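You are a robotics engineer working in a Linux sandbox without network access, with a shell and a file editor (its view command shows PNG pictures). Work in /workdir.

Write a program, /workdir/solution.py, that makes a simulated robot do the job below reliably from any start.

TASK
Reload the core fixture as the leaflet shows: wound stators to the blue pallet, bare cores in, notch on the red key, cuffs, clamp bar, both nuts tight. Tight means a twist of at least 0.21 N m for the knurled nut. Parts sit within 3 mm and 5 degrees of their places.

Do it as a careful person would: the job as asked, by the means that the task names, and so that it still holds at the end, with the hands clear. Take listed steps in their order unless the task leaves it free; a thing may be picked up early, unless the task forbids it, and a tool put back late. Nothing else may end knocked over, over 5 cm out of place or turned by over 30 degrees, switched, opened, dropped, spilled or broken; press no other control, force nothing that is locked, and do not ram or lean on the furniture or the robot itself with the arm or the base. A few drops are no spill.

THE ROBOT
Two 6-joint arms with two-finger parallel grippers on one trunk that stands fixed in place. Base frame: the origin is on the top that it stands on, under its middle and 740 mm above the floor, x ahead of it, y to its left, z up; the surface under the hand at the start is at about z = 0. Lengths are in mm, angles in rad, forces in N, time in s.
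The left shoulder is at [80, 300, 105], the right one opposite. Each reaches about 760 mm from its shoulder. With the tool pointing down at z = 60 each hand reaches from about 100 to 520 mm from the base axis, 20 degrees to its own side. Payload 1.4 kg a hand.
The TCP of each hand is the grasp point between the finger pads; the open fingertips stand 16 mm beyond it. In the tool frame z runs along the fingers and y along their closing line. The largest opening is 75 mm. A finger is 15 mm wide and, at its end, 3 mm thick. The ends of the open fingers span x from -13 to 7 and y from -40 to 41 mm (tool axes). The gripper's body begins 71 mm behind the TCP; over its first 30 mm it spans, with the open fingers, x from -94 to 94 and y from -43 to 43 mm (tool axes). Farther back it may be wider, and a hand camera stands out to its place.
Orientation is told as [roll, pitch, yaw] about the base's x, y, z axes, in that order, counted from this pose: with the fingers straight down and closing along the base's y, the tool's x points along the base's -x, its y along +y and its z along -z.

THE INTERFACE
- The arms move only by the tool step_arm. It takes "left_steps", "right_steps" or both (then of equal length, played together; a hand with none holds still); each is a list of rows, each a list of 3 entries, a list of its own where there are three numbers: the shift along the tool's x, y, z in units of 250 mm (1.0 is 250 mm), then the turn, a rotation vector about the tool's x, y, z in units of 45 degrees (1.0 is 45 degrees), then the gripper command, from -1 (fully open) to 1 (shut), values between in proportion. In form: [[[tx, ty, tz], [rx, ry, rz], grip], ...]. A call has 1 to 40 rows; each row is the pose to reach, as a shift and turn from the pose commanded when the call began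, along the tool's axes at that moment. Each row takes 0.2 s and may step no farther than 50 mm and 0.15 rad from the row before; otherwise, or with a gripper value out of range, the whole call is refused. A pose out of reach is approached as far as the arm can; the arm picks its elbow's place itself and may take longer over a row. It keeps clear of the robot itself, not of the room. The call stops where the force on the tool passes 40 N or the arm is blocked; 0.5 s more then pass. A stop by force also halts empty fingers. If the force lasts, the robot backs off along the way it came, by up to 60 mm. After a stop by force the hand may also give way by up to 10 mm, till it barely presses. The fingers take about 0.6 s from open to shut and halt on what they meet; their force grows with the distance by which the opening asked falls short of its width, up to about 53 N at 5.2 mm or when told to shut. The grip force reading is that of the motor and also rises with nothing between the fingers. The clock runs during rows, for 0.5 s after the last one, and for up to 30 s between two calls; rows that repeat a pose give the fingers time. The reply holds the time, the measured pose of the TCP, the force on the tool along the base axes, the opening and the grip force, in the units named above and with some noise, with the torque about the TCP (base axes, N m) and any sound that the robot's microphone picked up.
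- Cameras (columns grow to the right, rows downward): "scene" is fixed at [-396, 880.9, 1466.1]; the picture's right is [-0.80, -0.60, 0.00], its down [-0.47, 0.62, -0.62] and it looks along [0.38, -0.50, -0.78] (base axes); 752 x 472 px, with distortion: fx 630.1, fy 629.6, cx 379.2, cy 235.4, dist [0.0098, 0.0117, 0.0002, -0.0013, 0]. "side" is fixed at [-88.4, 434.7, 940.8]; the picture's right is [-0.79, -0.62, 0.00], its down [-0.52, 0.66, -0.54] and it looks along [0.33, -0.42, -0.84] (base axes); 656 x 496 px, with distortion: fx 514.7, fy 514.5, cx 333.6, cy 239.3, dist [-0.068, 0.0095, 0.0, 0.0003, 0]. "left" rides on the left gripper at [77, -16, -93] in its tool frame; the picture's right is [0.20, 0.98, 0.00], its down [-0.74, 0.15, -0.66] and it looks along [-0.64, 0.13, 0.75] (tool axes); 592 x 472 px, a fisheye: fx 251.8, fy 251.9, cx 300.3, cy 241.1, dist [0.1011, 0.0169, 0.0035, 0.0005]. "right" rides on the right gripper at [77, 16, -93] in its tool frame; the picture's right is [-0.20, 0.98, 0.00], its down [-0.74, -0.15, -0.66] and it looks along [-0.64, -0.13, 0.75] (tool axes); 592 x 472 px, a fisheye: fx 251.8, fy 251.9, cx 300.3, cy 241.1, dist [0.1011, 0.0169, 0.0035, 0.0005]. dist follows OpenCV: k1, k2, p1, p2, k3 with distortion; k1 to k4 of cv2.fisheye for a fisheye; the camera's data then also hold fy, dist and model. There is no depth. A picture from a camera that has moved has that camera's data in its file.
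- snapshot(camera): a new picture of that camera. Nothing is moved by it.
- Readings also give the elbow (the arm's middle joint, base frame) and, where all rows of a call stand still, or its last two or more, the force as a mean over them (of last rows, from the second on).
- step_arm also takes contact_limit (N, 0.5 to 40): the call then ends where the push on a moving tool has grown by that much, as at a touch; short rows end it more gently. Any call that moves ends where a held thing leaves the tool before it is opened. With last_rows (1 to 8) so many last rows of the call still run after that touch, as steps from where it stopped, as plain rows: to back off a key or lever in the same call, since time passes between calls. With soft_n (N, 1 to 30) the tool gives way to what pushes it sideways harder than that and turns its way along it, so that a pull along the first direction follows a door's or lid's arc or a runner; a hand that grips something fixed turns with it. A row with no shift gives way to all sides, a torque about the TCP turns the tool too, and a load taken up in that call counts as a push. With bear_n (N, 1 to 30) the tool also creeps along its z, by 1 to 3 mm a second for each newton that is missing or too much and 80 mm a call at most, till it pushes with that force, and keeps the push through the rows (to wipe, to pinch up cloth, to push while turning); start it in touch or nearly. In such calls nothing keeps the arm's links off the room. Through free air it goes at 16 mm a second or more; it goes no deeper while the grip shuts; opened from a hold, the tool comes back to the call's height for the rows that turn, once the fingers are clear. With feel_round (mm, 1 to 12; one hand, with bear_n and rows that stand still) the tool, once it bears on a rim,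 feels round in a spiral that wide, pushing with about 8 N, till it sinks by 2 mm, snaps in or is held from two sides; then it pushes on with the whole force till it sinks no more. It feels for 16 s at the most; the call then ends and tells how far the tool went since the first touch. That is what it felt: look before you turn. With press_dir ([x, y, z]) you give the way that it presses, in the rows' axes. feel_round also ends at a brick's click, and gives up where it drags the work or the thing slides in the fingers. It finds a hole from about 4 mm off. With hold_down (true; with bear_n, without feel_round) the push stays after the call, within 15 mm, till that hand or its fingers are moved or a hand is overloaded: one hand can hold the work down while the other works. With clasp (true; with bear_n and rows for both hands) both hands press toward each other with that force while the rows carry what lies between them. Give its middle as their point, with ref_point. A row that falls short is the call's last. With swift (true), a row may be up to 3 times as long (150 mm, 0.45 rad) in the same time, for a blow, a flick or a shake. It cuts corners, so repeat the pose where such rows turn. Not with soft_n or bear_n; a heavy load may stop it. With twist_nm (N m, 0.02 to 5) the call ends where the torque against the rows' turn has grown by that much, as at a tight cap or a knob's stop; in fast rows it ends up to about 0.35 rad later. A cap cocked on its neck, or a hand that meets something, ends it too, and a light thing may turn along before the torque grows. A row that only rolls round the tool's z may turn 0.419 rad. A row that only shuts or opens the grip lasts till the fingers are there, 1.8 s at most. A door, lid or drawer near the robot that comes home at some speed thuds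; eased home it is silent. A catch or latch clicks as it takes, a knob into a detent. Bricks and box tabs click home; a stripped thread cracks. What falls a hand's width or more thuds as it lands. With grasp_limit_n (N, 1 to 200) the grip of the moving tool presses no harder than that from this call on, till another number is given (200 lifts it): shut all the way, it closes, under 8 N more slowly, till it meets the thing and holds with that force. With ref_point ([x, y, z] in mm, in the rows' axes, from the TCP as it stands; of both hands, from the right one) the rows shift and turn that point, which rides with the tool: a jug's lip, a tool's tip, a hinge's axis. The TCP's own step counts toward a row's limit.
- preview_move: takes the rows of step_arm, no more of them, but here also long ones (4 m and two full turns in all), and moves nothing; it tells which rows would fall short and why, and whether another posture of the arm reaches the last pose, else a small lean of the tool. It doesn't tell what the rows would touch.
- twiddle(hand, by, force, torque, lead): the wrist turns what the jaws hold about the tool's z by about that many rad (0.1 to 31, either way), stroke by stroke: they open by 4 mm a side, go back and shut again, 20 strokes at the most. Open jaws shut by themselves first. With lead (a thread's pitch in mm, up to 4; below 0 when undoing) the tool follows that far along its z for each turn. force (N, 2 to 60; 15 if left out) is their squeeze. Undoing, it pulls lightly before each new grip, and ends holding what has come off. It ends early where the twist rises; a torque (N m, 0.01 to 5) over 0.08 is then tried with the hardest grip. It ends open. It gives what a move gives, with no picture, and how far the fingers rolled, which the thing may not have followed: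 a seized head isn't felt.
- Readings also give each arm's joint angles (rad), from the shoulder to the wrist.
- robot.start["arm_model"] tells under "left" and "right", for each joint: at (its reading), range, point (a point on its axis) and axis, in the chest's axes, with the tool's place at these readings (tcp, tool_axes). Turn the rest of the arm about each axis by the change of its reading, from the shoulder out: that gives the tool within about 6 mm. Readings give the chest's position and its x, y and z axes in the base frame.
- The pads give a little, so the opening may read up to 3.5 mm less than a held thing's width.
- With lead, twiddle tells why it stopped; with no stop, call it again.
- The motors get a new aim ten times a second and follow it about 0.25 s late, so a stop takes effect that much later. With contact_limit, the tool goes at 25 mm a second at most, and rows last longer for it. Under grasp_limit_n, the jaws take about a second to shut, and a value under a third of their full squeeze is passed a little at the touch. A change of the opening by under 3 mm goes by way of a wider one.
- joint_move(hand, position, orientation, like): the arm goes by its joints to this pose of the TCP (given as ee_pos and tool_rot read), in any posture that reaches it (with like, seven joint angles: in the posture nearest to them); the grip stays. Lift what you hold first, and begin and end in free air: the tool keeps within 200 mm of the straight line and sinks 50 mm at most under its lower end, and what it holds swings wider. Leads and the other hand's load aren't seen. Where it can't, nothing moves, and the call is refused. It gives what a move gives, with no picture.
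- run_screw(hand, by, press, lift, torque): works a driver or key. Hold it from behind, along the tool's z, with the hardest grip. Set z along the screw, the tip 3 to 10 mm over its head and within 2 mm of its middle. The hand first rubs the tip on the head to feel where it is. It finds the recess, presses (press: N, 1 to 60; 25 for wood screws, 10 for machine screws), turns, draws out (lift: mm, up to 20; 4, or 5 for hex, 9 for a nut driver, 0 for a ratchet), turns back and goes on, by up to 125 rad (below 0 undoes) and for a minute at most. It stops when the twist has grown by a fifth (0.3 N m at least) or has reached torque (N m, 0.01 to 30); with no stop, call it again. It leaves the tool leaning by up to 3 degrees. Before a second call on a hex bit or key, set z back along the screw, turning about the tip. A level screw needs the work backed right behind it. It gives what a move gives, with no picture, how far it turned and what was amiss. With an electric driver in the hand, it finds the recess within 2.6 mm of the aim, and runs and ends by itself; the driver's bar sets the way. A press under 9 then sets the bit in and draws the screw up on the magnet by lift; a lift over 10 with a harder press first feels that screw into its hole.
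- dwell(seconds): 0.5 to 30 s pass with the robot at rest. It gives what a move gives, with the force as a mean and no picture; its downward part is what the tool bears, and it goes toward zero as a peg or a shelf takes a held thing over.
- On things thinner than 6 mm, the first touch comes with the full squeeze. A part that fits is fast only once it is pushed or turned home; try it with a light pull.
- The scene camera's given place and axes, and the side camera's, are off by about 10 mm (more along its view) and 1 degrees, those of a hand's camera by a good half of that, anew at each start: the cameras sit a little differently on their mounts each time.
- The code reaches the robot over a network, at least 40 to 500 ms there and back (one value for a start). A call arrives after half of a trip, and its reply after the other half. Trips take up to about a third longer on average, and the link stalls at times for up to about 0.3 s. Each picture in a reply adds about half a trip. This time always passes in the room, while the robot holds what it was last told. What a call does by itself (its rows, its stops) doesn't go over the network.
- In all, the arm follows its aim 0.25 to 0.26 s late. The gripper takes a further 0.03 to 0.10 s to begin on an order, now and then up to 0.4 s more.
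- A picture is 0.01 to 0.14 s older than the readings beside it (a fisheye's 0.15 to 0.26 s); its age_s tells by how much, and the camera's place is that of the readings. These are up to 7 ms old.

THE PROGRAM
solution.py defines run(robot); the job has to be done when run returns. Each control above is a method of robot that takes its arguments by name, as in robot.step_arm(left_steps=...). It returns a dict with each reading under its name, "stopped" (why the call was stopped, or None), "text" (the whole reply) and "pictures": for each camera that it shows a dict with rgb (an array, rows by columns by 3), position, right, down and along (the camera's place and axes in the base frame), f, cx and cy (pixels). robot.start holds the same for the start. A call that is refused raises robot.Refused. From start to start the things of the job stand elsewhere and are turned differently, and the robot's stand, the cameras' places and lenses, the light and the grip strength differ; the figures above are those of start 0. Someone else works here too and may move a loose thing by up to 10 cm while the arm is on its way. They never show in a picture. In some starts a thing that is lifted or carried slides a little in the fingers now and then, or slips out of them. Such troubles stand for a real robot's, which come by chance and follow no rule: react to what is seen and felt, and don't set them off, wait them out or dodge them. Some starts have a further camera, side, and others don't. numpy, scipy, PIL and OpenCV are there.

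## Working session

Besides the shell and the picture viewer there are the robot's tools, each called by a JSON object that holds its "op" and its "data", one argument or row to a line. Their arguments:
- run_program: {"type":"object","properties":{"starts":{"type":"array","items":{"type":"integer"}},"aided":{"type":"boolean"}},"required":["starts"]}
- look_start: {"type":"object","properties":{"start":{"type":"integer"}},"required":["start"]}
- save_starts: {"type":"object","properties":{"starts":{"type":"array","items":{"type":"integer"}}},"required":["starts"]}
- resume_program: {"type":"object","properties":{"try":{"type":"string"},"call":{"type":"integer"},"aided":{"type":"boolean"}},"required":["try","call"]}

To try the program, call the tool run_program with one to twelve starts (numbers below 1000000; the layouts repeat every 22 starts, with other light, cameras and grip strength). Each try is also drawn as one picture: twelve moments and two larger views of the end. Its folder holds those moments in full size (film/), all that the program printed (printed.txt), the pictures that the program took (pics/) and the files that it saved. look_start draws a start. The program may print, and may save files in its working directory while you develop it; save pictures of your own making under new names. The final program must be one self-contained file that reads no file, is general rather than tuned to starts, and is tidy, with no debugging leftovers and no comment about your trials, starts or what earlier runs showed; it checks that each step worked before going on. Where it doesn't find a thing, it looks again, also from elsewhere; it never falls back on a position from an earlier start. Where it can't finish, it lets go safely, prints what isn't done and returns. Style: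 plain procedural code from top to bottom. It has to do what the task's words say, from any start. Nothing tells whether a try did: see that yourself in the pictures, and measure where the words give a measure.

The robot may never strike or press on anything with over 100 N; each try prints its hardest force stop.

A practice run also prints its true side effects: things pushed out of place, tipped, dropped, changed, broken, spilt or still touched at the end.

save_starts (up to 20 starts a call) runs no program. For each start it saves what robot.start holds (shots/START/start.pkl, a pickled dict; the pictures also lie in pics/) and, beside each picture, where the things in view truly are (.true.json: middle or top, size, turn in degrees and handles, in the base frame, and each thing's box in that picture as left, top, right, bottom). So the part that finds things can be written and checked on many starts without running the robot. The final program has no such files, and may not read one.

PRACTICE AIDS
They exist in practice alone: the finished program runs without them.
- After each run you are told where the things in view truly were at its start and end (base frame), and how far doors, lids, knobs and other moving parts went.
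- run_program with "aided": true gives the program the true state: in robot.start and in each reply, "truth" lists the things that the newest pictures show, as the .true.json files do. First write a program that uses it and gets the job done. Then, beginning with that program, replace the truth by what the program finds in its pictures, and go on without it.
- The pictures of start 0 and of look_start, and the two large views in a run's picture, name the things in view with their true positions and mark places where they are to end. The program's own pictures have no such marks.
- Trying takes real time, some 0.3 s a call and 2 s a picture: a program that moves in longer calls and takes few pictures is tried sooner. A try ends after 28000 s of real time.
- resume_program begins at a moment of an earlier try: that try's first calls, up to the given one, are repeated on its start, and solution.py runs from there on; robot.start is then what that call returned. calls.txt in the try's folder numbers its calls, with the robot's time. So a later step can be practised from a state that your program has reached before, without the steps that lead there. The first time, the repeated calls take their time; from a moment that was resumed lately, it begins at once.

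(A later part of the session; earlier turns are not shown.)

```bash
cd /workdir/w; sed -n 561,1100p sol.py
```

```text
    centre = probes[:, :3].mean(0)
    basis, probes = stand_basis(view, "fixture", centre), probes - np.r_[centre, 0, 0, 0]
    factor = np.linalg.cholesky(1.5 * basis @ belief["cov"] @ basis.T + np.diag([3, 3, 3, 0.008, 0.008, 0.008])**2)
    poses = nudge((centre, np.eye(3)), np.random.default_rng(0).normal(size=(count, 6)) @ factor.T)
    spread = np.minimum(0.5 * norm(factor), [3, 3, 5, 0.03, 0.03, 0.02])
    pose, _ = evolve(lambda poses: edge_merit(view, poses, probes).sum(1),
                     poses, np.diag(spread), 7, min(400, count // 8))
    return centre, compose(invert(view["pose"]), pose)


def fit_belief(view, solids, found=None):
    """The belief that fits the stands' edges best, starting at a found pose or else at the present belief."""
    start, prior = belief["mean"], np.linalg.inv(belief["cov"])
    fixture = stand_pose("fixture")
    for reach in (0, 0, 0) * bool(found) + (3, 2, 1.5, 1, 1):
        info, pull, seen, hits = prior.copy(), prior @ (start - belief["mean"]), 0, 0
        for name in belief["stands"] if reach else ["fixture"]:
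            if reach:
                edges, centre = shown_edges(view, name, solids), stand_pose(name)[0]
                weight, push, count, good = match_edges(view, edges[:, :3], edges[:, 3:], centre, reach)
                seen, hits = seen + count, hits + good
            else:
                centre, rot = compose(compose(stand_pose(name), invert(fixture)), (found[0], np.eye(3)))
                weight = np.diag([10, 10, 3, 1e4, 1e5, 1e5])
                push = weight @ difference(compose(view["pose"], found[1]), (centre, rot))
            basis = stand_basis(view, name, centre)
            info, pull = info + TRUST * basis.T @ weight @ basis, pull + TRUST * basis.T @ push
        belief["mean"] = belief["mean"] + np.linalg.solve(info, pull)
        aim_view(view)
    mean, belief["mean"] = belief["mean"], start
    aim_view(view)
    return dict(mean=mean, info=info, seen=seen, hits=hits, surprise=(mean - start) @ prior @ (mean - start))


def localise(view, solids=NO_SOLIDS, wide=0, keep=True):
    """Corrects the belief by the fixture and the pallet in a view. Gives how many edge points fit."""
    hand, fade = view["hand"], np.ones(len(belief["mean"]))
    fade[ARM_INDEX[hand] + PASSING:][:6] = 0.9 * np.exp(-norm(view["joints"] - belief["joints"][hand]))
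    belief["joints"][hand] = view["joints"]
    belief["mean"] = belief["mean"] * fade
    belief["cov"] = belief["cov"] * np.outer(fade, fade) + np.diag(1 - fade**2) * PASSING_ERROR**2
    aim_view(view)
    if wide:
        probes = np.hstack(placed_edges(stand_pose("fixture"), SHAPES["fixture"]["probes"]))
        fit = fit_belief(view, solids, search_stands(view, probes, wide))
    else:
        fit = fit_belief(view, solids)
        probes = np.vstack([shown_edges(view, name, solids) for name in belief["stands"]])
        if len(probes) > 80 and fit["hits"] < 0.7 * fit["seen"]:
            other = fit_belief(view, solids, search_stands(view, probes[::1 + len(probes) // 170], 1600))
            fit = max(fit, other, key=lambda option: option["hits"] - option["surprise"])
    good = fit["hits"] > max(25, 0.4 * fit["seen"]) + fit["surprise"]
    if good and keep:
        belief.update(mean=fit["mean"], cov=np.linalg.inv(fit["info"]))
        aim_view(view)
    return fit["hits"] * good


def calibrate(views):
    """Calibrates both arms from the survey's views, the one that shows the fixture best first."""
    for hand in HANDS:
        own = [view for view in views if view["hand"] == hand]
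        if fit_mount(hand, [view for view in own if view["width"] > 70]) < 0.6:
            return False
        for view in own:
            mask_gripper(view, mount_pose(hand))
            aim_view(view)
    for hand in HANDS:
        facing = [view for view in views if view["hand"] == hand and abs(view["tool"][0][1]) < 190]
        hits = [localise(view, wide=12000, keep=False) for view in facing]
        if max(hits) < 200 or not localise(facing[np.argmax(hits)], wide=12000):
            return False
        for k in np.argsort(hits)[-2::-1]:
            localise(facing[k], wide=3200)
    return True


# ---------------------------------------------------------------- finding the parts

WANTED = {"stator": 4, "core": 4, "cuff": 4, "bar": 1, "nut": 2}
CELL = 2.0
BENCH = np.dstack(np.meshgrid(np.arange(-30, 690, CELL), np.arange(-780, 780, CELL), [0.0], indexing="ij"))
ANGLES = np.radians(np.arange(0, 360, 2.5))


def outline(shape, spacing, side=0.12):
    """A round part's edges for an eye on its x side. The side is its radius over the eye's distance."""
    across_x, across_y = side, np.sqrt(1 - side**2)
    return np.vstack([circle(r, z, spacing=spacing) for r, z in shape["rings"]]
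                     + [path([(r * across_x, sign * r * across_y, z) for z in ends], spacing)
                        for r, *ends in shape["walls"] for sign in (1, -1)])


def prepare_shapes():
    """For each round part: coloured patches, and how much of them and of its edges shows from each side."""
    for shape in SHAPES.values():
        if "rings" not in shape:
            continue
        rows = [np.zeros((0, 6))]
        for _, _, z, _, _, half, outer, inner in shape["solids"][shape["painted"]]:
            width = (outer - inner) / 2
            for r, height, outward, upward in ((outer, z, 2 * half, 0), (inner, z, -2 * half, 0),
                                               *[(inner + k * width, z + sign * half, 0, sign * width)
                                                 for k in (0.5, 1.5) for sign in (1, -1)]):
                ring = circle(r, height, spacing=10)
                normal = outward * cross(ring[:, 3:], UP) + upward * UP
                rows.append(np.hstack([ring[:, :3], normal * 2 * np.pi * r / len(ring)]))
        shape["patches"], shape["probes"] = np.vstack(rows), outline(shape, 8)
        solids = placed_solids((np.zeros(3), np.eye(3)), shape["solids"])
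        shape["patch_share"], shape["probe_share"] = [], []
        for angle in np.linspace(0, np.pi, 37):
            sight = np.array([np.sin(angle), 0, np.cos(angle)])
            shape["patch_share"].append(np.maximum(shape["patches"][:, 3:] @ sight, 0)
                                        * ~hidden(shape["patches"][:, :3], 220 * sight, solids))
            shape["probe_share"].append(norm(cross(shape["probes"][:, 3:], sight))
                                        * ~hidden(shape["probes"][:, :3], 220 * sight, solids))


def facing(poses, eye):
    """Round parts turned about their axes till their x faces the eye, and the angle of sight's index."""
    axis, sight = poses[1][..., 2], unit(eye - poses[0] + 1e-3)
    lift = np.clip((axis * sight).sum(-1), -1, 1)
    x = unit(sight - lift[..., None] * axis)
    return (poses[0], np.stack([x, cross(axis, x), axis], -1)), np.rint(np.arccos(lift) * 36 / np.pi).astype(int)


def colour_share(kind, view, poses):
    """The areas of a round part that show its colour in a view, and that should."""
    shape = SHAPES[kind]
    turned, index = facing(poses, view["pose"][0])
    spots = pixels(view, carry(turned, shape["patches"][:, :3]))
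    area = np.array(shape["patch_share"])[index] * sample(view["clear"], spots)
    return (area * sample(view[shape["colour"]], spots)).sum(-1) / 255, area.sum(-1)


def part_merit(kind, views, poses):
    """For many poses: how well a thing's edges and colour agree with the views."""
    shape, merit = SHAPES[kind], 0
    for view in views:
        if "rings" not in shape:
            merit += edge_merit(view, poses, shape["probes"]).sum(1)
            continue
        turned, index = facing(poses, view["pose"][0])
        merit += (edge_merit(view, turned, shape["probes"]) * np.array(shape["probe_share"])[index]).sum(1)
        if shape["colour"]:
            coloured, whole = colour_share(kind, view, poses)
            merit += np.maximum(coloured - 0.4 * whole, 0.2 * (coloured - 0.4 * whole)) / 25
    return merit


def fit_part(kind, pose, views, solids=NO_SOLIDS, spread=(3, 3, 3, 0.08, 0.08, 0.08), start=None):
    """Fits a part that is thought to be at a pose to the views. Gives its pose and the share of its edges found."""
    shape, prior = SHAPES[kind], np.diag(1 / np.array(spread, float)**2)
    step = difference(start or pose, pose)
    for reach in (2.5, 2, 1.5, 1, 1):
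        now, info, pull, seen, hits = nudge(pose, step), prior, -prior @ step, 0, 0
        cover = np.vstack([solids, solids_of(kind, now)])
        for view in views:
            eye = view["pose"][0]
            if "rings" in shape:
                side = shape["walls"][0][0] / max(norm(cross(eye - now[0], now[1][:, 2])), 40)
                points, tangents = placed_edges(facing(now, eye)[0], outline(shape, 2.0, side))
            else:
                points, tangents = placed_edges(now, shape["edges"])
            shown = ~hidden(points, eye, cover)
            weight, push, count, good = match_edges(view, points[shown], tangents[shown], now[0], reach)
            info, pull, seen, hits = info + 0.3 * weight, pull + 0.3 * push, seen + count, hits + good
        step = step + np.linalg.solve(info, pull)
    return nudge(pose, step), hits / max(seen, 40)


def sight_of(view, centre, radius, solids):
    """How well a view shows a ball: the share of it in clear sight, less from afar."""
    points = centre + circle(radius, 0, spacing=99)[:, :3] * np.tile([[1], [0.4]], (6, 1))
    shown = (sample(view["clear"], pixels(view, points)) > 0) & ~hidden(points, view["pose"][0], solids)
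    return shown.mean()**2 * min(1, 250 / norm(view["pose"][0] - centre))**2


def votes(views, colour, level):
    """A map of the bench: how much the views agree on a colour, or else on a core's twelve slots."""
    offsets = np.arange(-13, 14) * CELL
    ring = np.hypot(*np.meshgrid(offsets, offsets))
    slots = np.exp(12j * np.arctan2(*np.meshgrid(offsets, offsets))) * ramp(-abs(ring - 20.5), -4.5, -2.5)
    total, weights, points = 0, 0.02, (BENCH + level * UP).astype(np.float32)
    for view in views:
        local = (points - view["pose"][0].astype(np.float32)) @ view["pose"][1].astype(np.float32)
        spots, distance = project(view, local), norm(local)
        weight = sample(view["clear"], spots) * (300 * (view["pose"][0][2] - level) / distance**2)**2
        if colour:
            value = sample(view[colour], spots) / 255
        else:
            grey = np.log(sample(view["rgb"][..., 1], spots) + 8)
            value = np.hypot(*[cv2.filter2D(grey, -1, part) for part in (slots.real, slots.imag)]) / 25
        total, weights = total + weight * value, weights + weight
    return (total / weights).astype(np.float32)


def peaks(values, count, gap, least):
    """The bench points with the highest values, at least a gap apart."""
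    values, found = values.copy(), []
    while len(found) < count and values.max() > least:
        row, col = np.unravel_index(values.argmax(), values.shape)
        found.append(BENCH[row, col])
        cv2.circle(values, (int(col), int(row)), int(gap / CELL), 0, -1)
    return found


def scatter(centre, shifts, tilts, count):
    """Random poses round a point, tilted within a range of angles and turned any way."""
    random = np.random.default_rng(0)
    rot = turn(2, random.uniform(0, 2 * np.pi, count)) @ turn(1, random.uniform(*tilts, count))
    return centre + random.normal(size=(count, 3)) * shifts, rot


def best_views(views, centre, radius, solids):
    sights = np.array([sight_of(view, centre + 10 * UP, radius, solids) for view in views])
    return [views[k] for k in np.argsort(-sights)[:4] if sights[k] > max(0.1, 0.25 * sights.max())]


def polar_levels(view, pose, radii, height):
    """Log colours on rings round a part's axis, at each 2.5 degrees, and whether they are in clear sight."""
    points = turn(2, ANGLES)[:, None, :, 0] * radii[:, None] + height * UP
    spots = pixels(view, carry(pose, points))
    return np.log(sample(view["rgb"], spots) + 8), sample(view["clear"], spots)


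def shows_top(pose, view):
    """How squarely a view faces a part's top, from -1 to 1."""
    return unit(view["pose"][0] - pose[0]) @ pose[1][:, 2]


def upended(pose):
    return pose[0], pose[1] * [1, -1, -1]


def red_mark(pose, views):
    """The angle round a core's top at which its red tooth is, and how clearly that shows."""
    redness = 0 * ANGLES
    for view in views:
        levels, clear = polar_levels(view, pose, np.array([19.5, 21, 22.5, 24, 25]), 12.5)
        red = (levels @ [1, -0.5, -0.5]).mean(1)
        redness += (shows_top(pose, view) > 0.2) * clear.min(1) * (red - np.median(red)) / len(views)
    near = (redness.argmax() + np.arange(-4, 5)) % len(ANGLES)
    weights = np.maximum(redness[near] - 0.3 * redness.max(), 0)
    return np.angle((weights * np.exp(1j * ANGLES[near])).sum()), redness.max()


def lead_marks(pose, view):
    """How clearly the arc of coloured leads shows on a stator's top."""
    levels, clear = polar_levels(view, pose, np.arange(14.5, 26, 0.5), 23.5)
    green = levels @ [-1, 2, -1]
    ridge = green[:, 5:-5] - np.maximum(green[:, :-10], green[:, 10:])
    return median_filter(ridge * clear[:, 5:-5], (25, 1), mode="wrap").max()


def slot_share(pose, view):
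    """How much of the pattern round the end of a core that a view faces is that of twelve slots."""
    levels, clear = polar_levels(view, pose, np.arange(18.0, 24), np.copysign(12.5, shows_top(pose, view)))
    grey = levels[..., 1].mean(1)
    power = abs(np.fft.rfft((grey - gaussian_filter1d(grey, 6, mode="wrap")) * clear.min(1)))**2
    return power[12] / (power[4:40].sum() + 1e-9)


def quality(kind, pose, views, edges, least=0.0):
    """From 0 to 1: how well a fitted part agrees with the views.

    Missing colour or slots lower it, and so does a fit that is seen only edge-on, but not under a least share.
    """
    if kind == "bar":
        return edges
    faced = [view for view in views if abs(shows_top(pose, view)) > 0.2]
    if kind == "core":
        tooth = ramp(red_mark(pose, views)[1], 0.04, 0.12) if least else 0
        return edges * max([least, tooth] + [ramp(slot_share(pose, view), 0.12, 0.4) for view in faced])
    coloured, whole = np.sum([colour_share(kind, view, pose) for view in views], 0)
    return edges * max(least, min(1, coloured / (0.65 * whole + 1e-9)) * (1 if faced else 0.6))


def headed(kind, pose, views, before):
    """A round part's pose turned about its axis: x at a core's red tooth if that shows, else as it was before."""
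    if kind == "core" and (mark := red_mark(pose, views))[1] > 0.14:
        return pose[0], pose[1] @ turn(2, mark[0])
    return pose if kind == "bar" else (pose[0], pose[1] @ turn(2, heading_of(compose(invert(pose), before))))


def hull_points(kind):
    """Points on the outside of a part."""
    return np.vstack([circle(outer, z + sign * half, spacing=16) if outer else rectangle(x, y, z + sign * half, 16)
                      for _, _, z, x, y, half, outer, _ in SHAPES[kind]["solids"] for sign in (1, -1)])[:, :3]


def lowest(kind, poses):
    """How high a part's lowest point is in one or many poses."""
    return poses[0][..., 2] + (poses[1][..., 2, :] @ hull_points(kind).T).min(-1)


def resting(kind, pose):
    """A pose moved up or down till the part just stands on the bench."""
    return pose[0] - lowest(kind, pose) * UP, pose[1]


def unsunk(kind, pose):
    return resting(kind, pose) if lowest(kind, pose) < 0 else pose


def fit_resting(kind, centre, tilt, views, solids):
    """Fits a round part that rests on the bench at a tilt, where a point appears to be."""
    eye, random = views[0]["pose"][0], np.random.default_rng(0)
    height = resting(kind, (centre, turn(1, tilt)))[0][2] + 0.5
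    centre = eye + (centre - eye) * (eye[2] - height) / (eye[2] - centre[2])
    count = int(200 + 600 * np.sin(tilt))
    poses = (centre + random.normal(size=(count, 3)) * [3, 3, 1],
             turn(2, random.uniform(0, 2 * np.pi, count)) @ turn(1, tilt))
    start, _ = evolve(lambda poses: part_merit(kind, views, poses), poses, np.diag([1.2, 1.2, 0.5, 0, 0, 0.12]), 4, 80)
    return fit_part(kind, (centre, start[1]), views, solids, (9, 9, 1.5, 0.004, 0.004, 0.1), start)


def unsupported(kind, pose, views, solids):
    """What to take off a pose's score for being sunk into something, or for floating if only one view shows it."""
    gap = min(lowest(kind, pose), nearest(carry(pose, hull_points(kind)), solids).min())
    return 0.3 * max(ramp(-gap, 1.5, 10), ramp(gap, 3, 15) * (len(views) == 1))


def rested(kind, pose, score, views, solids, least, tilts):
    """A round part's pose and score, or those of a way to rest on the bench, within some tilts, that fits as well."""
    best = score - unsupported(kind, pose, views, solids), pose, score
    for tilt in SHAPES[kind]["tilts"] if lowest(kind, pose) < 9 else ():
        unsure = best[0] < 0.65 or tilt_of(best[1]) > 0.4
        if tilts[0] <= tilt <= tilts[1] and (unsure or abs(tilt - tilt_of(best[1])) < 0.4):
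            found, edges = fit_resting(kind, pose[0], tilt, views, solids)
            fit = quality(kind, found, views, edges, least)
            merit = fit - unsupported(kind, found, views, solids) + (0.05 if tilt == 0 else 0)
            best = max(best, (merit, found, fit), key=lambda option: option[0])
    return best[1], max(score, best[2])


def search_part(kind, centre, views, solids, shifts=(4, 4, 5), tilts=None):
    """The pose of a round part near a point, and how well it fits. A range of tilts may be given."""
    shape = SHAPES[kind]
    views = best_views(views, centre, shape["solids"][0][6], solids)
    if not views:
        return None, 0

    def merit(poses):
        return part_merit(kind, views, poses) + len(views) * np.minimum(lowest(kind, poses) + 2, 0)

    poses = scatter(centre, shifts, tilts or (0, 1.6 if kind == "stator" else 0.6), 1000)
    pose, _ = evolve(merit, poses, np.diag([2.5, 2.5, 3, 0.15, 0.15, 0.15]), 8, 200)
    pose, edges = fit_part(kind, pose, views, solids)
    pose, score = rested(kind, pose, quality(kind, pose, views, edges), views, solids, 0, tilts or (0, np.pi))
    return headed(kind, pose, views, pose), score


def track_part(kind, pose, views, solids, spread, least):
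    """The pose of a part near where it is thought to be, and how well it fits."""
    spread = np.array(spread, float)

    def merit(poses):
        return part_merit(kind, views, poses) - 0.4 * ((difference(poses, pose) / spread)**2).sum(1)

    steps = np.random.default_rng(0).normal(size=(600, 6)) * spread
    start, _ = evolve(merit, nudge(pose, steps), np.diag(spread / 2), 6, 150)
    found, edges = fit_part(kind, pose, views, solids, spread, start)
    return headed(kind, found, views, pose), quality(kind, found, views, edges, least)


def search_flat(kind, centre, views, shifts, heading, lean=0.0):
    """The pose of a flat-standing thing near a point, by its edges. The heading is a range of angles."""
    random = np.random.default_rng(0)
    poses = (centre + random.normal(size=(1500, 3)) * [*shifts, 0],
             turn(2, random.uniform(*heading, 1500)) @ turn(1, lean))
    return evolve(lambda poses: part_merit(kind, views, poses), poses, np.diag([3, 3, 0, 0, 0, 0.025]), 6, 150)


def blob(values):
    """The middle and the heading of the long axis of the biggest patch on a map of the bench."""
    _, labels, stats, _ = cv2.connectedComponentsWithStats((values > 0.5).astype(np.uint8))
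    if len(stats) < 2 or stats[1:, 4].max() * CELL**2 < 3000:
        return None, 0
    points = BENCH[labels == 1 + stats[1:, 4].argmax()]
    axis = np.linalg.eigh(np.cov(points[:, :2].T))[1][:, 1]
    return points.mean(0), np.arctan2(axis[1], axis[0])


# ---------------------------------------------------------------- what is where

world = {}


def seat_pose(seat):
    kind, number = seat
    return compose(stand_pose(SHAPES[kind]["stand"]), (SHAPES[kind]["seats"][number], np.eye(3)))


def all_solids(without=None):
    """Everything that stands on the bench, but for one part and what is in a hand."""
    parts = [part for part in world["parts"] if part is not without and not part["hand"]]
    return np.vstack([world["fixed"]] + [solids_of(name, stand_pose(name)) for name in belief["stands"]]
                     + [solids_of(part["kind"], part["pose"]) for part in parts])


def distances(points, solids, reach=1e9):
    """For sets of points: how near each set comes to each solid. Solids beyond the reach are left out."""
    points = points.astype(np.float32)
    flat = points.reshape(-1, 3)
    low, high = flat.min(0, initial=np.inf), flat.max(0, initial=-np.inf)
    for solid in solids.astype(np.float32):
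        axes = solid[8:].reshape(3, 3)
        extent = abs(axes) @ (solid[3:6] + solid[6] * np.array([1, 1, 0])) + reach
        if (solid[:3] - extent < high).all() and (solid[:3] + extent > low).all():
            x, y, z = abs(axes.T @ (flat - solid[:3]).T) - solid[3:6, None]
            side = np.hypot(np.maximum(x, 0), np.maximum(y, 0)) + np.minimum(np.maximum(x, y), 0)
            side = np.maximum(side - solid[6], solid[7] - side) if solid[7] else side - solid[6]
            gap = np.hypot(np.maximum(side, 0), np.maximum(z, 0)) + np.minimum(np.maximum(side, z), 0)
            yield gap.reshape(points.shape[:-1])


def nearest(points, solids, reach=150):
    least = np.full(points.shape[:-1], reach, np.float32)
    for gaps in distances(points, solids, reach):
        np.minimum(least, gaps, out=least)
    return least


def parts_of(kind):
    return [part for part in world["parts"] if part["kind"] == kind]


def free_seats(kind):
    taken = [part["seat"] for part in world["parts"]]
    return [(kind, number) for number in range(WANTED[kind]) if (kind, number) not in taken]


def likeliest(kind, fits, views, solids):
    """Of several poses with their scores the best one, the score being less where nothing bears the part."""
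    return max([(pose, score - unsupported(kind, pose, views, solids) if pose else -1) for pose, score in fits],
               key=lambda fit: fit[1])


def doubt(pose, views):
    """How much better than usual a find has to fit: at an end of the bench seen from afar, or where one was false."""
    aside = abs(pose[0][1] - stand_pose("fixture")[0][1])
    remote = max(norm(pose[0] - view["pose"][0]) for view in views) > 340
    return 0.5 * remote * ramp(aside, 520, 610) + 0.15 * sum(norm(pose[0] - ghost) < 20 for ghost in world["ghosts"])


def find_bar(views, solids, height):
    """The bar's pose if it lies level at a height, and how well it fits."""
    centre, heading = blob(votes(views, "brass", height + SHAPES["bar"]["level"]))
    if centre is None or not (views := best_views(views, centre + height * UP, 60, solids)):
        return None, 0
    pose, _ = search_flat("bar", centre + height * UP, views, (12, 12), heading - np.pi / 2 + np.array([-0.08, 0.08]))
    return fit_part("bar", pose, views, solids, (3, 3, 1 + height / 10, 0.01, 0.01 + height / 800, 0.03))


def masked(view, kind, without=None):
    """A view in which the known parts of a kind's colour, but for one, count as not in clear sight."""
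    clear = view["clear"].copy()
    for part in world["parts"]:
        if part is not without and SHAPES[part["kind"]]["colour"] == SHAPES[kind]["colour"]:
            corners = pixels(view, carry(part["pose"], 1.1 * hull_points(part["kind"])))
            cv2.fillConvexPoly(clear, cv2.convexHull(corners.astype(np.int32)), 0)
    return dict(view, clear=clear)


def perches(kind, centre, views, solids):
    """A point over the bench and, for a single view, those before it at which a part may lie on top of something."""
    ray = views[0]["pose"][0] - centre
    line = centre + np.arange(0, 80, 15)[:, None] * ray / ray[2]
    touching = nearest(line[:, None] + hull_points(kind) - 10 * UP, solids).min(1) < 0
    return line[:1 + (len(views) == 1) * (touching * np.arange(len(line))).max()]


def find_round_parts(kind, views, solids):
    """For each place where a part may be: the poses that fit there, with their scores."""
    shape, radius = SHAPES[kind], SHAPES[kind]["solids"][0][6]
    values = votes([masked(view, kind) for view in views], shape["colour"], shape["level"])
    if shape["colour"]:
        values[values > 0.05] *= nearest(BENCH[values > 0.05] + 20 * UP, world["fixed"]) > 5
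        values = cv2.GaussianBlur(values, (0, 0), 0.6 * radius / CELL)
    centres = [centre + (shape["rest"] + 4) * UP
               for centre in peaks(values, WANTED[kind] + 3, 1.6 * radius, 0.14 if shape["colour"] else 0.4)
               if all(norm((centre - part["pose"][0])[:2]) > 1.3 * radius for part in parts_of(kind))]
    return [[search_part(kind, point, views, solids) for point in perches(kind, centre, views, solids)]
            for centre in centres]


def find_slanted_cores(view, solids):
    """The same for cores that lean or stand on their rims, by the slots in the end that faces the view."""
    points, eye, view = BENCH + 28 * UP, view["pose"][0], masked(view, "core")
    free = (norm(points - eye) < 420) & (sample(view["clear"], pixels(view, points)) > 0) & (world["room"] > 4)
    free[free] = nearest(points[free], solids, 20) > 6
    rots = np.vstack([turn(2, np.arange(count) * 2 * np.pi / count) @ turn(1, tilt)
                      for tilt, count in ((0.6, 8), (1.1, 14), (np.pi / 2, 24))])
    grey, ring = np.log(cv2.blur(view["rgb"][..., 1], (2, 2)) + np.float32(8)), circle(21, 12.5, spacing=2.2)[:, :3]
    shares, found = np.zeros((len(rots), *free.shape), np.float32), []
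    for share, rot in zip(shares, rots):
        faced = free & (unit(eye - points) @ rot[:, 2] > 0.25)
        power = abs(np.fft.rfft(sample(grey, pixels(view, points[faced][:, None] + ring @ rot.T))))**2
        share[faced] = power[:, 12] / (power[:, 4:].sum(1) + 1)
    for point in peaks(shares.max(0), 2, 40, 0.24):
        row, col = np.rint((point - BENCH[0, 0])[:2] / CELL).astype(int)
        pose = point + 28 * UP, rots[shares[:, row, col].argmax()]
        found.append([track_part("core", pose, [view], solids, (4, 4, 4, 0.12, 0.12, 0.12), 0),
                      search_part("core", pose[0], [view], solids, (5, 5, 3), (0.4, 1.7))])
    return found


def find_wedged_cores(view, solids):
    """The same for cores that stand on their rims in the free nests."""
    return [[search_part("core", seat_pose(seat)[0] + 4 * UP, [view], solids, (1, 1, 1), (1.1, np.pi / 2))]
            for seat in free_seats("core")]


def discover(kind, views):
    """Adds the parts of a kind that the views show and that aren't known yet, the likeliest first. Yields each."""
    solids = all_solids()
    if kind == "bar":
        found = [[find_bar(views, solids, height) for height in (0, 38, 72)]]
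    else:
        found = find_round_parts(kind, views, solids)
    if kind == "core" and len(views) == 1:
        found += find_slanted_cores(views[0], solids) + find_wedged_cores(views[0], solids)
    best = [likeliest(kind, fits, views, solids) for fits in found]
    best = [(pose, score - doubt(pose, views)) for pose, score in best if pose]
    for pose, score in sorted(best, key=lambda fit: -fit[1]):
        if score > 0.3 and len(parts_of(kind)) < WANTED[kind] and all(
                norm(pose[0] - part["pose"][0]) > 0.65 * SHAPES[kind]["width"] for part in parts_of(kind)):
            world["parts"].append(dict(kind=kind, pose=pose, score=score, seat=None, hand=None, misses=0, lays=0,
                                       faulty=False, odd=score < 0.4 or tilt_of(pose) > 0.7, inspected=False))
            yield world["parts"][-1]


def count_nests(views):
    """The nests look alike, so the fixture may have been placed a nest or two off. All views together settle that."""
    shifts = np.arange(-2, 3)[:, None] * (NESTS[1] - NESTS[0])
    poses = compose(stand_pose("fixture"), (shifts, np.tile(np.eye(3), (len(shifts), 1, 1))))
    belief["mean"][STAND_INDEX["fixture"]:][:2] = poses[0][part_merit("fixture", views, poses).argmax(), :2]
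```

```bash
cd /workdir/w; sed -n 1101,1640p sol.py
```

```text
def find_pallet(views):
    """Adds the blue pallet to the belief. False if it isn't found."""
    centre, _ = blob(votes(views, "blue", 8))
    if centre is None or not (views := best_views(views, centre, 50, NO_SOLIDS)):
        return False
    pose, _ = search_flat("pallet", centre, views, (4, 4), (-np.pi / 4, np.pi / 4))
    index = STAND_INDEX["pallet"] + np.arange(3)
    belief["mean"][index] = *pose[0][:2], heading_of(pose)
    belief["cov"][index, index] = np.array([3, 3, 0.03])**2
    belief["stands"].append("pallet")
    return fit_part("pallet", pose, views)[1] > 0.35


def find_obstacle(kind, views, centre, lean, least):
    """The solids of the leaflet's board or of the tray, if its edges show with some least merit near a point."""
    if not (views := best_views(views, centre - [60, 0, 0], 110, NO_SOLIDS)):
        return NO_SOLIDS
    poses = [search_flat(kind, centre + [x, y, 0], views, (25, 45), (-0.2, 0.2), lean)
             for x in (-30, 30) for y in (-70, 70)]
    pose, merit = max(poses, key=lambda item: item[1])
    return solids_of(kind, pose) if merit > least else NO_SOLIDS


def map_clutter(views):
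    """How far each point of the bench is from anything unknown that shows edges in every view."""
    least = np.full(BENCH.shape[:2], 1e4, np.float32)
    for view in views:
        spots = pixels(view, BENCH + 10 * UP)
        energy = sample(cv2.dilate(norm(view["flow"].astype(np.float32)), np.ones((5, 5))), spots)
        near = (sample(view["clear"], spots) > 0) & (norm(BENCH - view["pose"][0]) < 520)
        least[near] = np.minimum(least, energy)[near]
    busy = least > 170
    busy[busy] = nearest(BENCH[busy] + 8 * UP, all_solids()) > 12
    world["room"] = cv2.distanceTransform((~busy).astype(np.uint8), cv2.DIST_L2, 5) * CELL


def room_at(points):
    return sample(world["room"], ((points - BENCH[0, 0]) / CELL)[..., 1::-1])


def map_bench(views):
    """Calibrates the arms and finds the stands, the obstacles and the parts."""
    if not calibrate(views):
        return False
    world.update(parts=[], ghosts=[], fixed=placed_solids((np.zeros(3), np.eye(3)), ROBOT_SOLIDS))
    for hand in HANDS:
        own = [view for view in views if view["hand"] == hand]
        world[hand] = np.median([np.median(chroma(view["rgb"])[view["clear"] > 0][::9], 0) for view in own], 0)
    for view in views:
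        aim_view(view)
        add_colours(view, world[view["hand"]])
    count_nests(views)
    if not find_pallet(views):
        return False
    belief["cov"] *= 2
    for view in views:
        localise(view)
    dots = [sum(sample(view["red"], pixels(view, carry(stand_pose("fixture"), NESTS + [x, 0, 38]))).sum()
                for view in views) for x in (32.5, -32.5)]
    belief["mean"][STAND_INDEX["fixture"] + 2] += np.pi * (dots[1] > dots[0])
    for kind, offset, lean, least in (("leaflet", [280, 50, 5], 0.528, 12), ("tray", [55, 280, 0], 0, 50)):
        solids = find_obstacle(kind, views, stand_pose("fixture")[0] + offset, lean, least)
        world["fixed"] = np.vstack([world["fixed"], solids])
    for kind in WANTED:
        list(discover(kind, views))
    map_clutter(views)
    return True


# ---------------------------------------------------------------- moving the arms

FRICTION = np.array([0.004, 0.008, 0.014, 0.0105, 0.0095, 0.011])
FRICTION_BY_REACH = np.array([0, 2.8, 0, 6, 15, 0]) * 1e-5
STIFFNESS = np.array([80, 80, 80, 10, 10, 10]) * 1000.0
TUCKED = np.array([0.0, -0.1, 1.65, 1.3, np.pi / 2, 0.0])
PARKED = TUCKED - [0.8, 0, 0, 0, 0, 0]
arms = {}


def note_readings(reply):
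    for hand in HANDS:
        rot = Rotation.from_euler("xyz", reply[hand + "_tool_rot"]).as_matrix() @ TOOL_DOWN
        arms[hand].update(joints=chain_angles(hand, (np.array(reply[hand + "_ee_pos"]), rot)),
                          width=reply[hand + "_gripper_width"])


def reset_arms(robot):
    """An arm's aim is its commanded joint angles, its way how each joint moved last, from -1 to 1.

    It is adrift after a stop, and shuns the postures on the way to which it was blocked.
    """
    for hand in HANDS:
        arms[hand] = dict(way=np.zeros(6), opening=75, part=None, hold=None, adrift=True, blocked=[])
    note_readings(robot.start)
    for arm in arms.values():
        arm["aim"] = arm["joints"]


def unblock():
    for arm in arms.values():
        arm["blocked"].clear()


def load_of(hand):
    return SHAPES[arms[hand]["part"]["kind"]]["weight"] if arms[hand]["part"] else 0.0


def holding(hand):
    return abs(arms[hand]["width"] + 1 - SHAPES[arms[hand]["part"]["kind"]]["width"]) < 5


def true_joints(hand):
    return corrected(hand, arms[hand]["joints"], arms[hand]["way"], load_of(hand))


def tool_pose(hand):
    return forward(hand, true_joints(hand))[0]


def sag(hand, q):
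    """What the joints have to be told beyond their place to bear the held part."""
    return jacobian(hand, q, np.zeros(3))[2] * load_of(hand) / STIFFNESS


def friction(hand, q):
    """What the joints have to be told beyond their place to move at all."""
    return FRICTION + FRICTION_BY_REACH * abs(jacobian(hand, q, GRIPPER_MIDDLE)[2])


def joint_room(hand, q):
    """How far the joints are from their limits and the elbow from being straight."""
    q = q - arm_numbers(hand, OFFSET)
    room = np.minimum(q - JOINT_LOW, JOINT_HIGH - q).min(-1)
    return np.nan_to_num(np.minimum(room, q[..., 2] - 0.45), nan=-1.0)


def body_room(hand, q):
    """How far the gripper is from where the robot stops it short of its own body."""
    mirror, (tool, points, axes) = np.array([1, -SIDE[hand], 1]), chain(hand, q - arm_numbers(hand, OFFSET))
    balls, shoulder, elbow = carry(tool, GUARD_BALLS[:, :3] * mirror), points[..., 1:2, :], points[..., 2:3, :]
    upper_arm = shoulder, elbow - 28 * cross(axes[..., 1:2, :], unit(elbow - shoulder)), 45
    gaps = []
    for start, end, radius in [(rod[:3] * mirror, rod[3:6] * mirror, rod[6]) for rod in GUARD_RODS] + [upper_arm]:
        share = np.clip(((balls - start) * (end - start)).sum(-1) / norm(end - start)**2, 0, 1)
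        gaps.append(norm(balls - start - share[..., None] * (end - start)) - GUARD_BALLS[:, 3] - radius)
    return np.nan_to_num(np.min(gaps, (0, -1)), nan=-99)


def back_off(robot, hand):
    """Shifts a gripper that was stopped short of the robot's own body a little away from it."""
    arm, (position, rot) = arms[hand], tool_pose(hand)
    shifts = 15 * unit(np.mgrid[-1:2, -1:2, 0:2].reshape(3, -1).T + 0.1 * UP)
    rooms = body_room(hand, inverse(hand, (position + shifts, np.tile(rot, (len(shifts), 1, 1)))))
    for shift in shifts[np.argsort(-rooms)[:10:2]]:
        row = [(shift @ rot / 250).tolist(), [0, 0, 0], 1 - arm["opening"] / 37.5]
        reply = robot.step_arm(**{hand + "_steps": [row]})
        note_readings(reply)
        if "out of reach" not in reply["text"]:
            break


def command(robot, hand, aims, pace=30):
    """Plays joint aims in rows no longer than the pace. Gives the reply, or None if the arm was stopped."""
    arm, rows = arms[hand], []
    for start, end in zip([arm["aim"]] + aims, aims):
        (places, rots), _, _ = chain(hand, np.linspace(start, end, 9))
        swing = norm(to_vector(rots[1:] @ np.swapaxes(rots[:-1], 1, 2))).max()
        stride = norm(np.diff(places, axis=0)).max()
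        rows += list(np.linspace(start, end, 2 + int(8 * max(stride / pace, swing / 0.14)))[1:])
    rows.append(rows[-1])
    for chunk in np.array_split(rows, 1 + len(rows) // 40):
        shifts, rots = compose(invert(chain(hand, arm["aim"])[0]), chain(hand, chunk)[0])
        steps = [[shift.tolist(), spin.tolist(), float(1 - arm["opening"] / 37.5)]
                 for shift, spin in zip(shifts / 250, to_vector(rots) / (np.pi / 4))]
        reply = robot.step_arm(**{hand + "_steps": steps})
        note_readings(reply)
        arm["aim"] = chunk[-1]
        if reply["stopped"] or "out of reach" in reply["text"]:
            if "would meet" in reply["text"]:
                back_off(robot, hand)
            if not arm["part"] or holding(hand):
                arm["blocked"].append(aims[-1])
            for halted in arms.values() if reply["stopped"] else [arm]:
                halted.update(aim=halted["joints"], adrift=True)
            return None
    return reply


def aims_for(hand, route):
    """Joint aims that make up for the joints' errors, their friction and the load along a route."""
    arm, aims = arms[hand], []
    for start, end in zip([true_joints(hand)] + route, route):
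        arm["way"] = np.clip(arm["way"] + (end - start) / 0.004, -1, 1)
        error = joint_error(hand, end, arm["way"], load_of(hand))
        aims.append(end - error + friction(hand, end) * arm["way"] + sag(hand, end))
    return aims


def follow(robot, hand, route, pace=30):
    return None if np.isnan(route).any() else command(robot, hand, aims_for(hand, route), pace)


def wrist_step(hand, hold, goal):
    """The turns of the shoulder and the wrist that bring a held thing to a goal's place and heading."""
    now = compose(tool_pose(hand), hold)
    error = np.r_[goal[0] - now[0], 100 * to_vector(goal[1] @ now[1].T)[2]]
    gains = jacobian(hand, true_joints(hand), hold[0])[[0, 1, 2, 5]] * [0, 1, 0, 1, 1, 1] * [[1], [1], [1], [100]]
    return np.linalg.solve(gains.T @ gains + 100 * np.eye(6), gains.T @ error)


def steer(robot, hand, hold, goal, least):
    """Corrects what is left after a move. The light joints do it, each if it is off by more than its least."""
    arm, push = arms[hand], np.full(6, 0.85)
    for _ in range(5):
        step, before = wrist_step(hand, hold, goal), arm["joints"]
        step[abs(step) < least] = 0
        if not step.any():
            return True
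        arm["way"] = np.clip(arm["way"] + step / 0.004, -1, 1)
        beyond = np.sign(step) * push * friction(hand, before) + sag(hand, before)
        if not command(robot, hand, [before + step + beyond]):
            return False
        push = np.where(abs(arm["joints"] - before) < 0.3 * abs(step), push + 0.2, 0.85)
    return True


def set_opening(robot, hand, opening):
    arms[hand]["opening"] = opening
    command(robot, hand, [arms[hand]["aim"]] * 3)
    return arms[hand]["width"]


def regain_aim(robot, hand):
    """After a stop the commanded pose is known only roughly. This sets it anew, in free air."""
    arm = arms[hand]
    position, rot = chain(hand, arm["aim"])[0]
    try:
        note_readings(robot.joint_move(hand=hand, position=position.tolist(),
                                       orientation=Rotation.from_matrix(rot @ TOOL_DOWN).as_euler("xyz").tolist()))
        arm["adrift"] = False
    except robot.Refused:
        pass


def lifted(hand, q, height):
    """Joint angles with the tool higher, and leaning outward as far as the arm needs for that."""
    (position, rot), _, axes = forward(hand, q)
    leans, upward = np.arange(0, 0.9, 0.02)[:, None], unit(UP - rot[2, 1] * rot[:, 1])
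    options = np.vstack([inverse(hand, (position + height * upward, from_vector(-leans * axes[1]) @ rot)), q])
    return options[np.argmax(np.minimum(joint_room(hand, options), min(0.06, joint_room(hand, q))))]


def gripper_points(hand, width):
    """Points on the fingers, on the way of their tips as they shut, on the gripper's body, the camera and the wrist."""
    finger = []
    for z in (16, 9, 0, -13, -26, -39, -52):
        back = z - 19
        finger += [(x, np.interp(z, (-52, -13, 16), (24, 7, 2)), z) for x in np.linspace(back, 8, 2 - back // 14)]
        finger.append((back, 0, z))
    body = [(x, y, z) for x, z in ((-94, -58), (-62, -58), (-26, -66), (8, -66), (-94, -101)) for y in (-43, 0, 43)]
    camera = [(x, y - 16 * SIDE[hand], z) for x, z in ((40, -95), (65, -82), (88, -82), (108, -100), (108, -125))
              for y in (-20, 0, 20)]
    wrist = [circle(42, z, WRIST[0], spacing=99)[::2, :3] for z in (-130, -180, -240)]
    finger += [(x, y, 16) for x in (-3, 8) for y in (-3, -6)]
    return np.vstack([finger_points(np.array(finger), sign, width) for sign in (1, -1)] + [body, camera] + wrist)


def crowding(hand, route, points, solids):
    """A cost for the length of a route and for how near the points on the tool come to things."""
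    steps = np.vstack([np.linspace(a, b, 2 + int(abs(b - a) @ [12, 12, 10, 7, 5, 4]))[1:]
                       for a, b in zip(route, route[1:])])
    places = carry(forward(hand, steps)[0], points)
    gaps = np.minimum(nearest(places, solids, 30), places[..., 2] - 25 * (room_at(places) < 15)).min(1)
    return (np.maximum(24 - np.minimum(gaps, body_room(hand, steps) + 8), 0)**2).sum() / 20 + len(steps) / 5


def travel(robot, hand, goal, opening=None):
    """Takes the arm to these joint angles over whatever is in between."""
    arm = arms[hand]
    if arm["adrift"]:
        regain_aim(robot, hand)
    start, arm["opening"] = true_joints(hand), arm["opening"] if opening is None else opening
    points, solids = gripper_points(hand, max(arm["width"], arm["opening"])), all_solids()
    if arm["part"]:
        points = np.vstack([points, carry(arm["hold"], hull_points(arm["part"]["kind"]))])
    routes = [[start, goal]]
    for height, tuck in ((30, 0), (60, 0), (95, 0), (40, 0.35), (80, 0.35), (40, 0.7), (80, 0.7), (60, 1)):
        first, last = lifted(hand, start, height), lifted(hand, goal, height)
        inner = [q + tuck * (TUCKED - q) * [0, 1, 1, 1, 1, 0] for q in (first, last)]
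        routes.append([start, first, *inner[:2 * bool(tuck)], last, goal])
    return follow(robot, hand, min(routes, key=lambda route: crowding(hand, route, points, solids))[1:])


def park(robot, hand):
    if abs(true_joints(hand)[:4] - PARKED[:4]).max() > 0.15:
        travel(robot, hand, PARKED)


def take_turn(robot, hand, goal, opening):
    """Has the other arm make way, then takes this one to the joint angles."""
    park(robot, HANDS[1 - HANDS.index(hand)])
    return travel(robot, hand, goal, opening)


def rise(robot, hand, height):
    q = true_joints(hand)
    return follow(robot, hand, [lifted(hand, q, share * height) for share in (0.3, 0.6, 1)], 12)


def take_view(robot, hand):
    arm = arms[hand]
    view = make_view(robot.snapshot(camera=hand)["pictures"][hand])
    view.update(hand=hand, joints=arm["joints"], way=arm["way"], load=load_of(hand), width=arm["width"])
    return view


def look(robot, hand):
    """A new view from a hand's camera, which also keeps the arm's calibration true."""
    arm, view = arms[hand], take_view(robot, hand)
    mask_gripper(view, mount_pose(hand))
    add_colours(view, world[hand])
    held = solids_of(arm["part"]["kind"], compose(tool_pose(hand), arm["hold"])) if arm["part"] else NO_SOLIDS
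    lying = [solids_of(part["kind"], part["pose"]) for part in world["parts"] if not part["hand"]]
    localise(view, np.vstack([held] + lying))
    for part in world["parts"]:
        if part["seat"]:
            part["pose"] = seat_pose(part["seat"])
    return view


# The survey's tool poses for the right arm: bearing and distance from its foot, height, roll, sideways lean.
SURVEY = [(-0.5, 270, 200, -1.9, 0.4), (0.0, 350, 230, -1.9, 0.4), (0.55, 300, 210, -1.9, 0.4),
          (1.0, 270, 200, -1.9, 0.4), (1.1, 250, 200, 1.9, -0.4), (0.5, 330, 230, 1.9, -0.4),
          (-0.15, 370, 230, 1.9, -0.4), (-0.7, 330, 230, 1.9, -0.4)]


def survey(robot, shift):
    """Views of the whole bench from high up, by one arm after the other. All bearings are shifted by an angle."""
    views = []
    reset_belief()
    for hand in HANDS:
        arms[hand]["opening"] = 75
        follow(robot, hand, [lifted(hand, true_joints(hand), 70)])
        regain_aim(robot, hand)
        follow(robot, hand, [PARKED])
    for hand in HANDS:
        mirror = -SIDE[hand]
        for bearing, distance, height, roll, lean in SURVEY:
            swing = turn(2, mirror * (bearing + shift))
            pose = (swing @ [distance, 0, height] + [60, -300 * mirror, 0],
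                    swing @ turn(1, -0.3) @ turn(0, mirror * lean) @ turn(2, mirror * roll) @ TOOL_DOWN)
            follow(robot, hand, [inverse(hand, pose)], 40)
            views.append(take_view(robot, hand))
        follow(robot, hand, [PARKED], 40)
    return views


# ---------------------------------------------------------------- planning

PAD = np.array([0.0, 0.0, 10.0])
YAWS = np.arange(36) * np.pi / 18
PITCHES = np.arange(-31, 32) * 0.1
HANDOVER_COST = 14
CROWDED = 45
COST_LIMIT = 70


def grasps(kind):
    """The tool's poses in a part's frame, by yaw about the part's axis and pitch about the closing line."""
    grip, middle = SHAPES[kind]["grip"], SHAPES[kind]["solids"][0][2]
    rot = turn(2, YAWS)[:, None] @ turn(1, PITCHES) @ TOOL_DOWN
    return np.interp(abs(PITCHES), (1.1, 2.1), (grip, 2 * middle - grip))[:, None] * UP - rot @ PAD, rot


def closeness(places, solids, margins=0.0):
    """A cost that grows steeply as sets of points come near solids, the bench or unknown clutter."""
    gaps = [(gap - margins).min(-1) for gap in distances(places, solids, 25)]
    clutter = (ramp(-room_at(places), -14, -4) * ramp(-places[..., 2], -50, -25)).max(-1)
    return np.exp(np.minimum(4 - np.array(gaps + [99 + clutter]), 30) / 2.5).sum(0) + 4 * clutter


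def tool_costs(hand, tools, opening, solids, spare=0):
    """How hard it is to have the open gripper at each of these poses, with some room to spare."""
    points, q = gripper_points(hand, opening), inverse(hand, tools)
    margins, room = spare + 7 * ramp(-points[:, 2], 0, 60), joint_room(hand, q)
    floor = (carry(tools, points)[..., 2] - margins).min(-1)
    costs, usable = np.full(room.shape, np.inf), (room > 0.05) & (floor > 0) & (tools[1][..., 2, 2] < -0.3)
    if usable.any():
        places = carry((tools[0][usable], tools[1][usable]), points)
        above = inverse(hand, (tools[0][usable] + 40 * UP, tools[1][usable]))
        guard = np.minimum(body_room(hand, q[usable]), body_room(hand, np.where(np.isnan(above), q[usable], above)) + 3)
        costs[usable] = (closeness(places, solids, margins) + 70 * ramp(-guard, -18, 2)**2
                         + sum(20 * np.exp(-(norm(q[usable] - failed) / 0.35)**2) for failed in arms[hand]["blocked"]))
    slant = 1 + tools[1][..., 2, 2]
    return costs + np.exp(np.minimum(4 - floor, 30) / 2.5) + 3 * ramp(-room, -0.3, -0.05)**2 + 4 * slant


def grasp_costs(hand, kind, pose, solids):
    """The costs of all grasps on a part. A steep closing line counts extra: it puts one finger under the part."""
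    tools = compose(pose, grasps(kind))
    return tool_costs(hand, tools, SHAPES[kind]["opening"], solids) + 30 * ramp(abs(tools[1][..., 2, 1]), 0.35, 0.65)


def viewpoint(target, sight, distance):
    """A hand and its joint angles for a clear look at a point from about a direction, and how far off that is."""
    random, solids, options = np.random.default_rng(0), all_solids(), []
    yaw, pitch, roll, stretch = random.uniform(-1, 1, (4, 1500))
    rot = turn(2, np.pi * yaw) @ turn(1, pitch) @ turn(0, 0.6 * roll) @ TOOL_DOWN
    for hand in HANDS:
        eye, axes = mount_pose(hand)
        ray = rot @ axes @ unit(np.array([0, -0.3, 1]))
        tools = target - distance * (1 + 0.2 * stretch[:, None]) * ray - rot @ eye, rot
        q, off = inverse(hand, tools), np.arccos(np.clip(-ray @ sight, -1, 1))
        costs = tool_costs(hand, tools, 75, solids, 20) + 30 * off**2 + 2 * norm(np.nan_to_num(q) - true_joints(hand))
        options.append((costs.min(), hand, q[costs.argmin()], off[costs.argmin()]))
    cost, *best = min(options, key=lambda option: option[0])
    return best if cost < COST_LIMIT else None


def turned(costs):
    """Grasp costs for each turn of the part about the vertical."""
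    return costs[(np.arange(36)[:, None] + np.arange(36)) % 36]


def loose_parts(kind=None):
    return [part for part in world["parts"] if not part["seat"] and kind in (None, part["kind"])]


def gap_between(part, kind, pose):
    return nearest(carry(part["pose"], hull_points(part["kind"])), solids_of(kind, pose)).min()


def stroke_for(hand, seat, hold):
    """The headings along the longest clockwise turn that a hand can give a nut on its stud."""
    poses = np.tile(seat_pose(seat)[0], (36, 1)), turn(2, YAWS)
    free = tool_costs(hand, compose(poses, invert(hold)), SHAPES["nut"]["opening"], all_solids()) < 5
    lengths = np.cumprod(free[(np.arange(36)[:, None] - np.arange(36)) % 36], 1).sum(1)
    return YAWS[lengths.argmax()] - np.arange(0, YAWS[max(lengths.max() - 1, 3)], 0.13)


def seat_costs(hand, seat, part):
    """Grasp costs at a seat, for each turn of the part that fits it."""
    kind, pose = seat[0], seat_pose(seat)
    blocked = any(gap_between(other, kind, pose) < 0 for other in loose_parts() if other is not part)
    costs = turned(grasp_costs(hand, kind, pose, all_solids(part))) + 6 * PITCHES**2 + 200 * blocked
    costs[np.arange(36) % (36 // SHAPES[kind]["alike"]) > 0] = np.inf
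    if kind == "nut":
        span = np.ptp(stroke_for(hand, seat, (SHAPES[kind]["grip"] * UP + PAD, TOOL_DOWN)))
        costs[..., (abs(PITCHES) > 0.01) | (span < 1)] = np.inf
        costs += 30 / span - 7
    return costs


def free_spots(part, target):
    """Roomy points of the bench, the ones on the way from the part to the target first."""
    points, found = BENCH[65:250:5, 140:640:5].reshape(-1, 3), []
    room = np.minimum(nearest(points + 8 * UP, all_solids(part)), room_at(points))
    merit = np.minimum(room, 95) - 0.08 * (norm(points - part["pose"][0]) + norm(points - target))
    merit[room < SHAPES[part["kind"]]["width"] / 2 + 16] = -np.inf
    while len(found) < 12 and merit.max() > -np.inf:
        found.append(points[merit.argmax()])
        merit[norm(points - found[-1]) < 65] = -np.inf
    return found


def make_plan(part, hand, yaw, pitch, goal, seat, cost):
    position, rot = grasps(part["kind"])
    hold = invert((position[yaw, pitch], rot[yaw, pitch]))
    return dict(part=part, hand=hand, hold=hold, goal=goal, seat=seat, cost=cost)


def direct_plan(part, picks, seat, places):
    """The best way to take a part straight to a seat."""
    costs = np.array([picks[hand] + places[hand] for hand in HANDS])
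    side, spin, yaw, pitch = np.unravel_index(costs.argmin(), costs.shape)
    goal = compose(seat_pose(seat), (np.zeros(3), turn(2, YAWS[spin])))
    return make_plan(part, HANDS[side], yaw, pitch, goal, seat, costs.min())


def release_cost(tilt):
    """The cost of letting a part go at a tilt, from which it should come to stand or to lie on its side."""
    return np.interp(abs(tilt), (0, 0.2, 0.41, 0.5, 1.2, 1.29, 1.55, 1.91, 2), (0, 1.6, 6.6, 200, 200, 15, 8, 26, 200))


def spot_costs(kind, spot, side, solids, onward):
    """For a part standing on a spot, or lying on one or the other side: the costs of grasps there and of going on."""
    shape = SHAPES[kind]
    pose = spot + (shape["width"] / 2 - shape["grip"] if side else shape["rest"]) * UP, np.eye(3)
    there = {hand: turned(grasp_costs(hand, kind, pose, solids)) for hand in HANDS}
    if side:
        either = np.min([(costs, np.roll(costs[..., ::-1], 18, 0)) for costs in there.values()], (0, 1))
        pitches = abs(PITCHES - side * np.pi / 2)
        return there, (either + np.interp(pitches, (0, 0.95, 1.2, 1.25), (0, 4, 16, 200))).min(-1)
    later = closeness(carry((pose[0], turn(2, YAWS)), hull_points(kind)), solids, 5)
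    if onward:
        later = later + np.min([(there[hand] + onward[hand]).min((1, 2)) for hand in HANDS], 0)
    return there, later[:, None]


def indirect_plan(part, picks, target, onward):
    """The best way to put a part on a free spot, given the grasp costs for its way on from there.

    A part that lies on its side or upside down may be laid on its side, to be stood up with the next grasp.
    """
    kind, solids, best = part["kind"], all_solids(part), dict(cost=np.inf)
    tilts = PITCHES - PITCHES[:, None]
    for side in (0, 1, -1) if tilt_of(part["pose"]) > 1 else (0,):
        releases = np.where(np.rint(tilts / (np.pi / 2)) == side, release_cost(tilts), np.inf)
        releases += HANDOVER_COST * abs(side) * (part["lays"] + (tilt_of(part["pose"]) < 2))
        for spot in free_spots(part, target):
            there, later = spot_costs(kind, spot, side, solids, onward)
            for hand in HANDS:
                holds = picks[hand][:, :, None] + releases
                costs = holds.min(1) + there[hand] + later[..., None] + HANDOVER_COST
                if costs.min() < best["cost"]:
                    spin, yaw, final = np.unravel_index(costs.argmin(), costs.shape)
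                    pitch = holds[yaw, :, final].argmin()
                    rot = turn(2, YAWS[spin] + YAWS[yaw]) @ turn(1, tilts[pitch, final]) @ turn(2, -YAWS[yaw])
                    best = make_plan(part, hand, yaw, pitch, resting(kind, (spot, rot)), None, costs.min())
    return best


def pick_costs(part, settled=None, added=NO_SOLIDS):
    """Grasp costs for a part where it lies, maybe with solids added. A settled hand would rather stay as it is."""
    kind, solids = part["kind"], np.vstack([all_solids(part), added])
    swept = closeness(carry(part["pose"], hull_points(kind))[None] + 25 * UP, solids, -6)[0]
    costs = {hand: grasp_costs(hand, kind, unsunk(kind, part["pose"]), solids) + min(swept, 30) for hand in HANDS}
    if settled:
        likeness = (compose(part["pose"], grasps(kind))[1] * tool_pose(settled)[1]).sum((-1, -2))
        costs[settled] = costs[settled] - 5 * ramp(likeness, 2.5, 3)
    return costs


def cheapest(costs):
    return min(costs[hand].min() for hand in HANDS)


def plan_part(part, seat, settled=None):
    """The best next move for a part on its way to a seat, or with no seat out of the way."""
    picks = pick_costs(part, settled)
```

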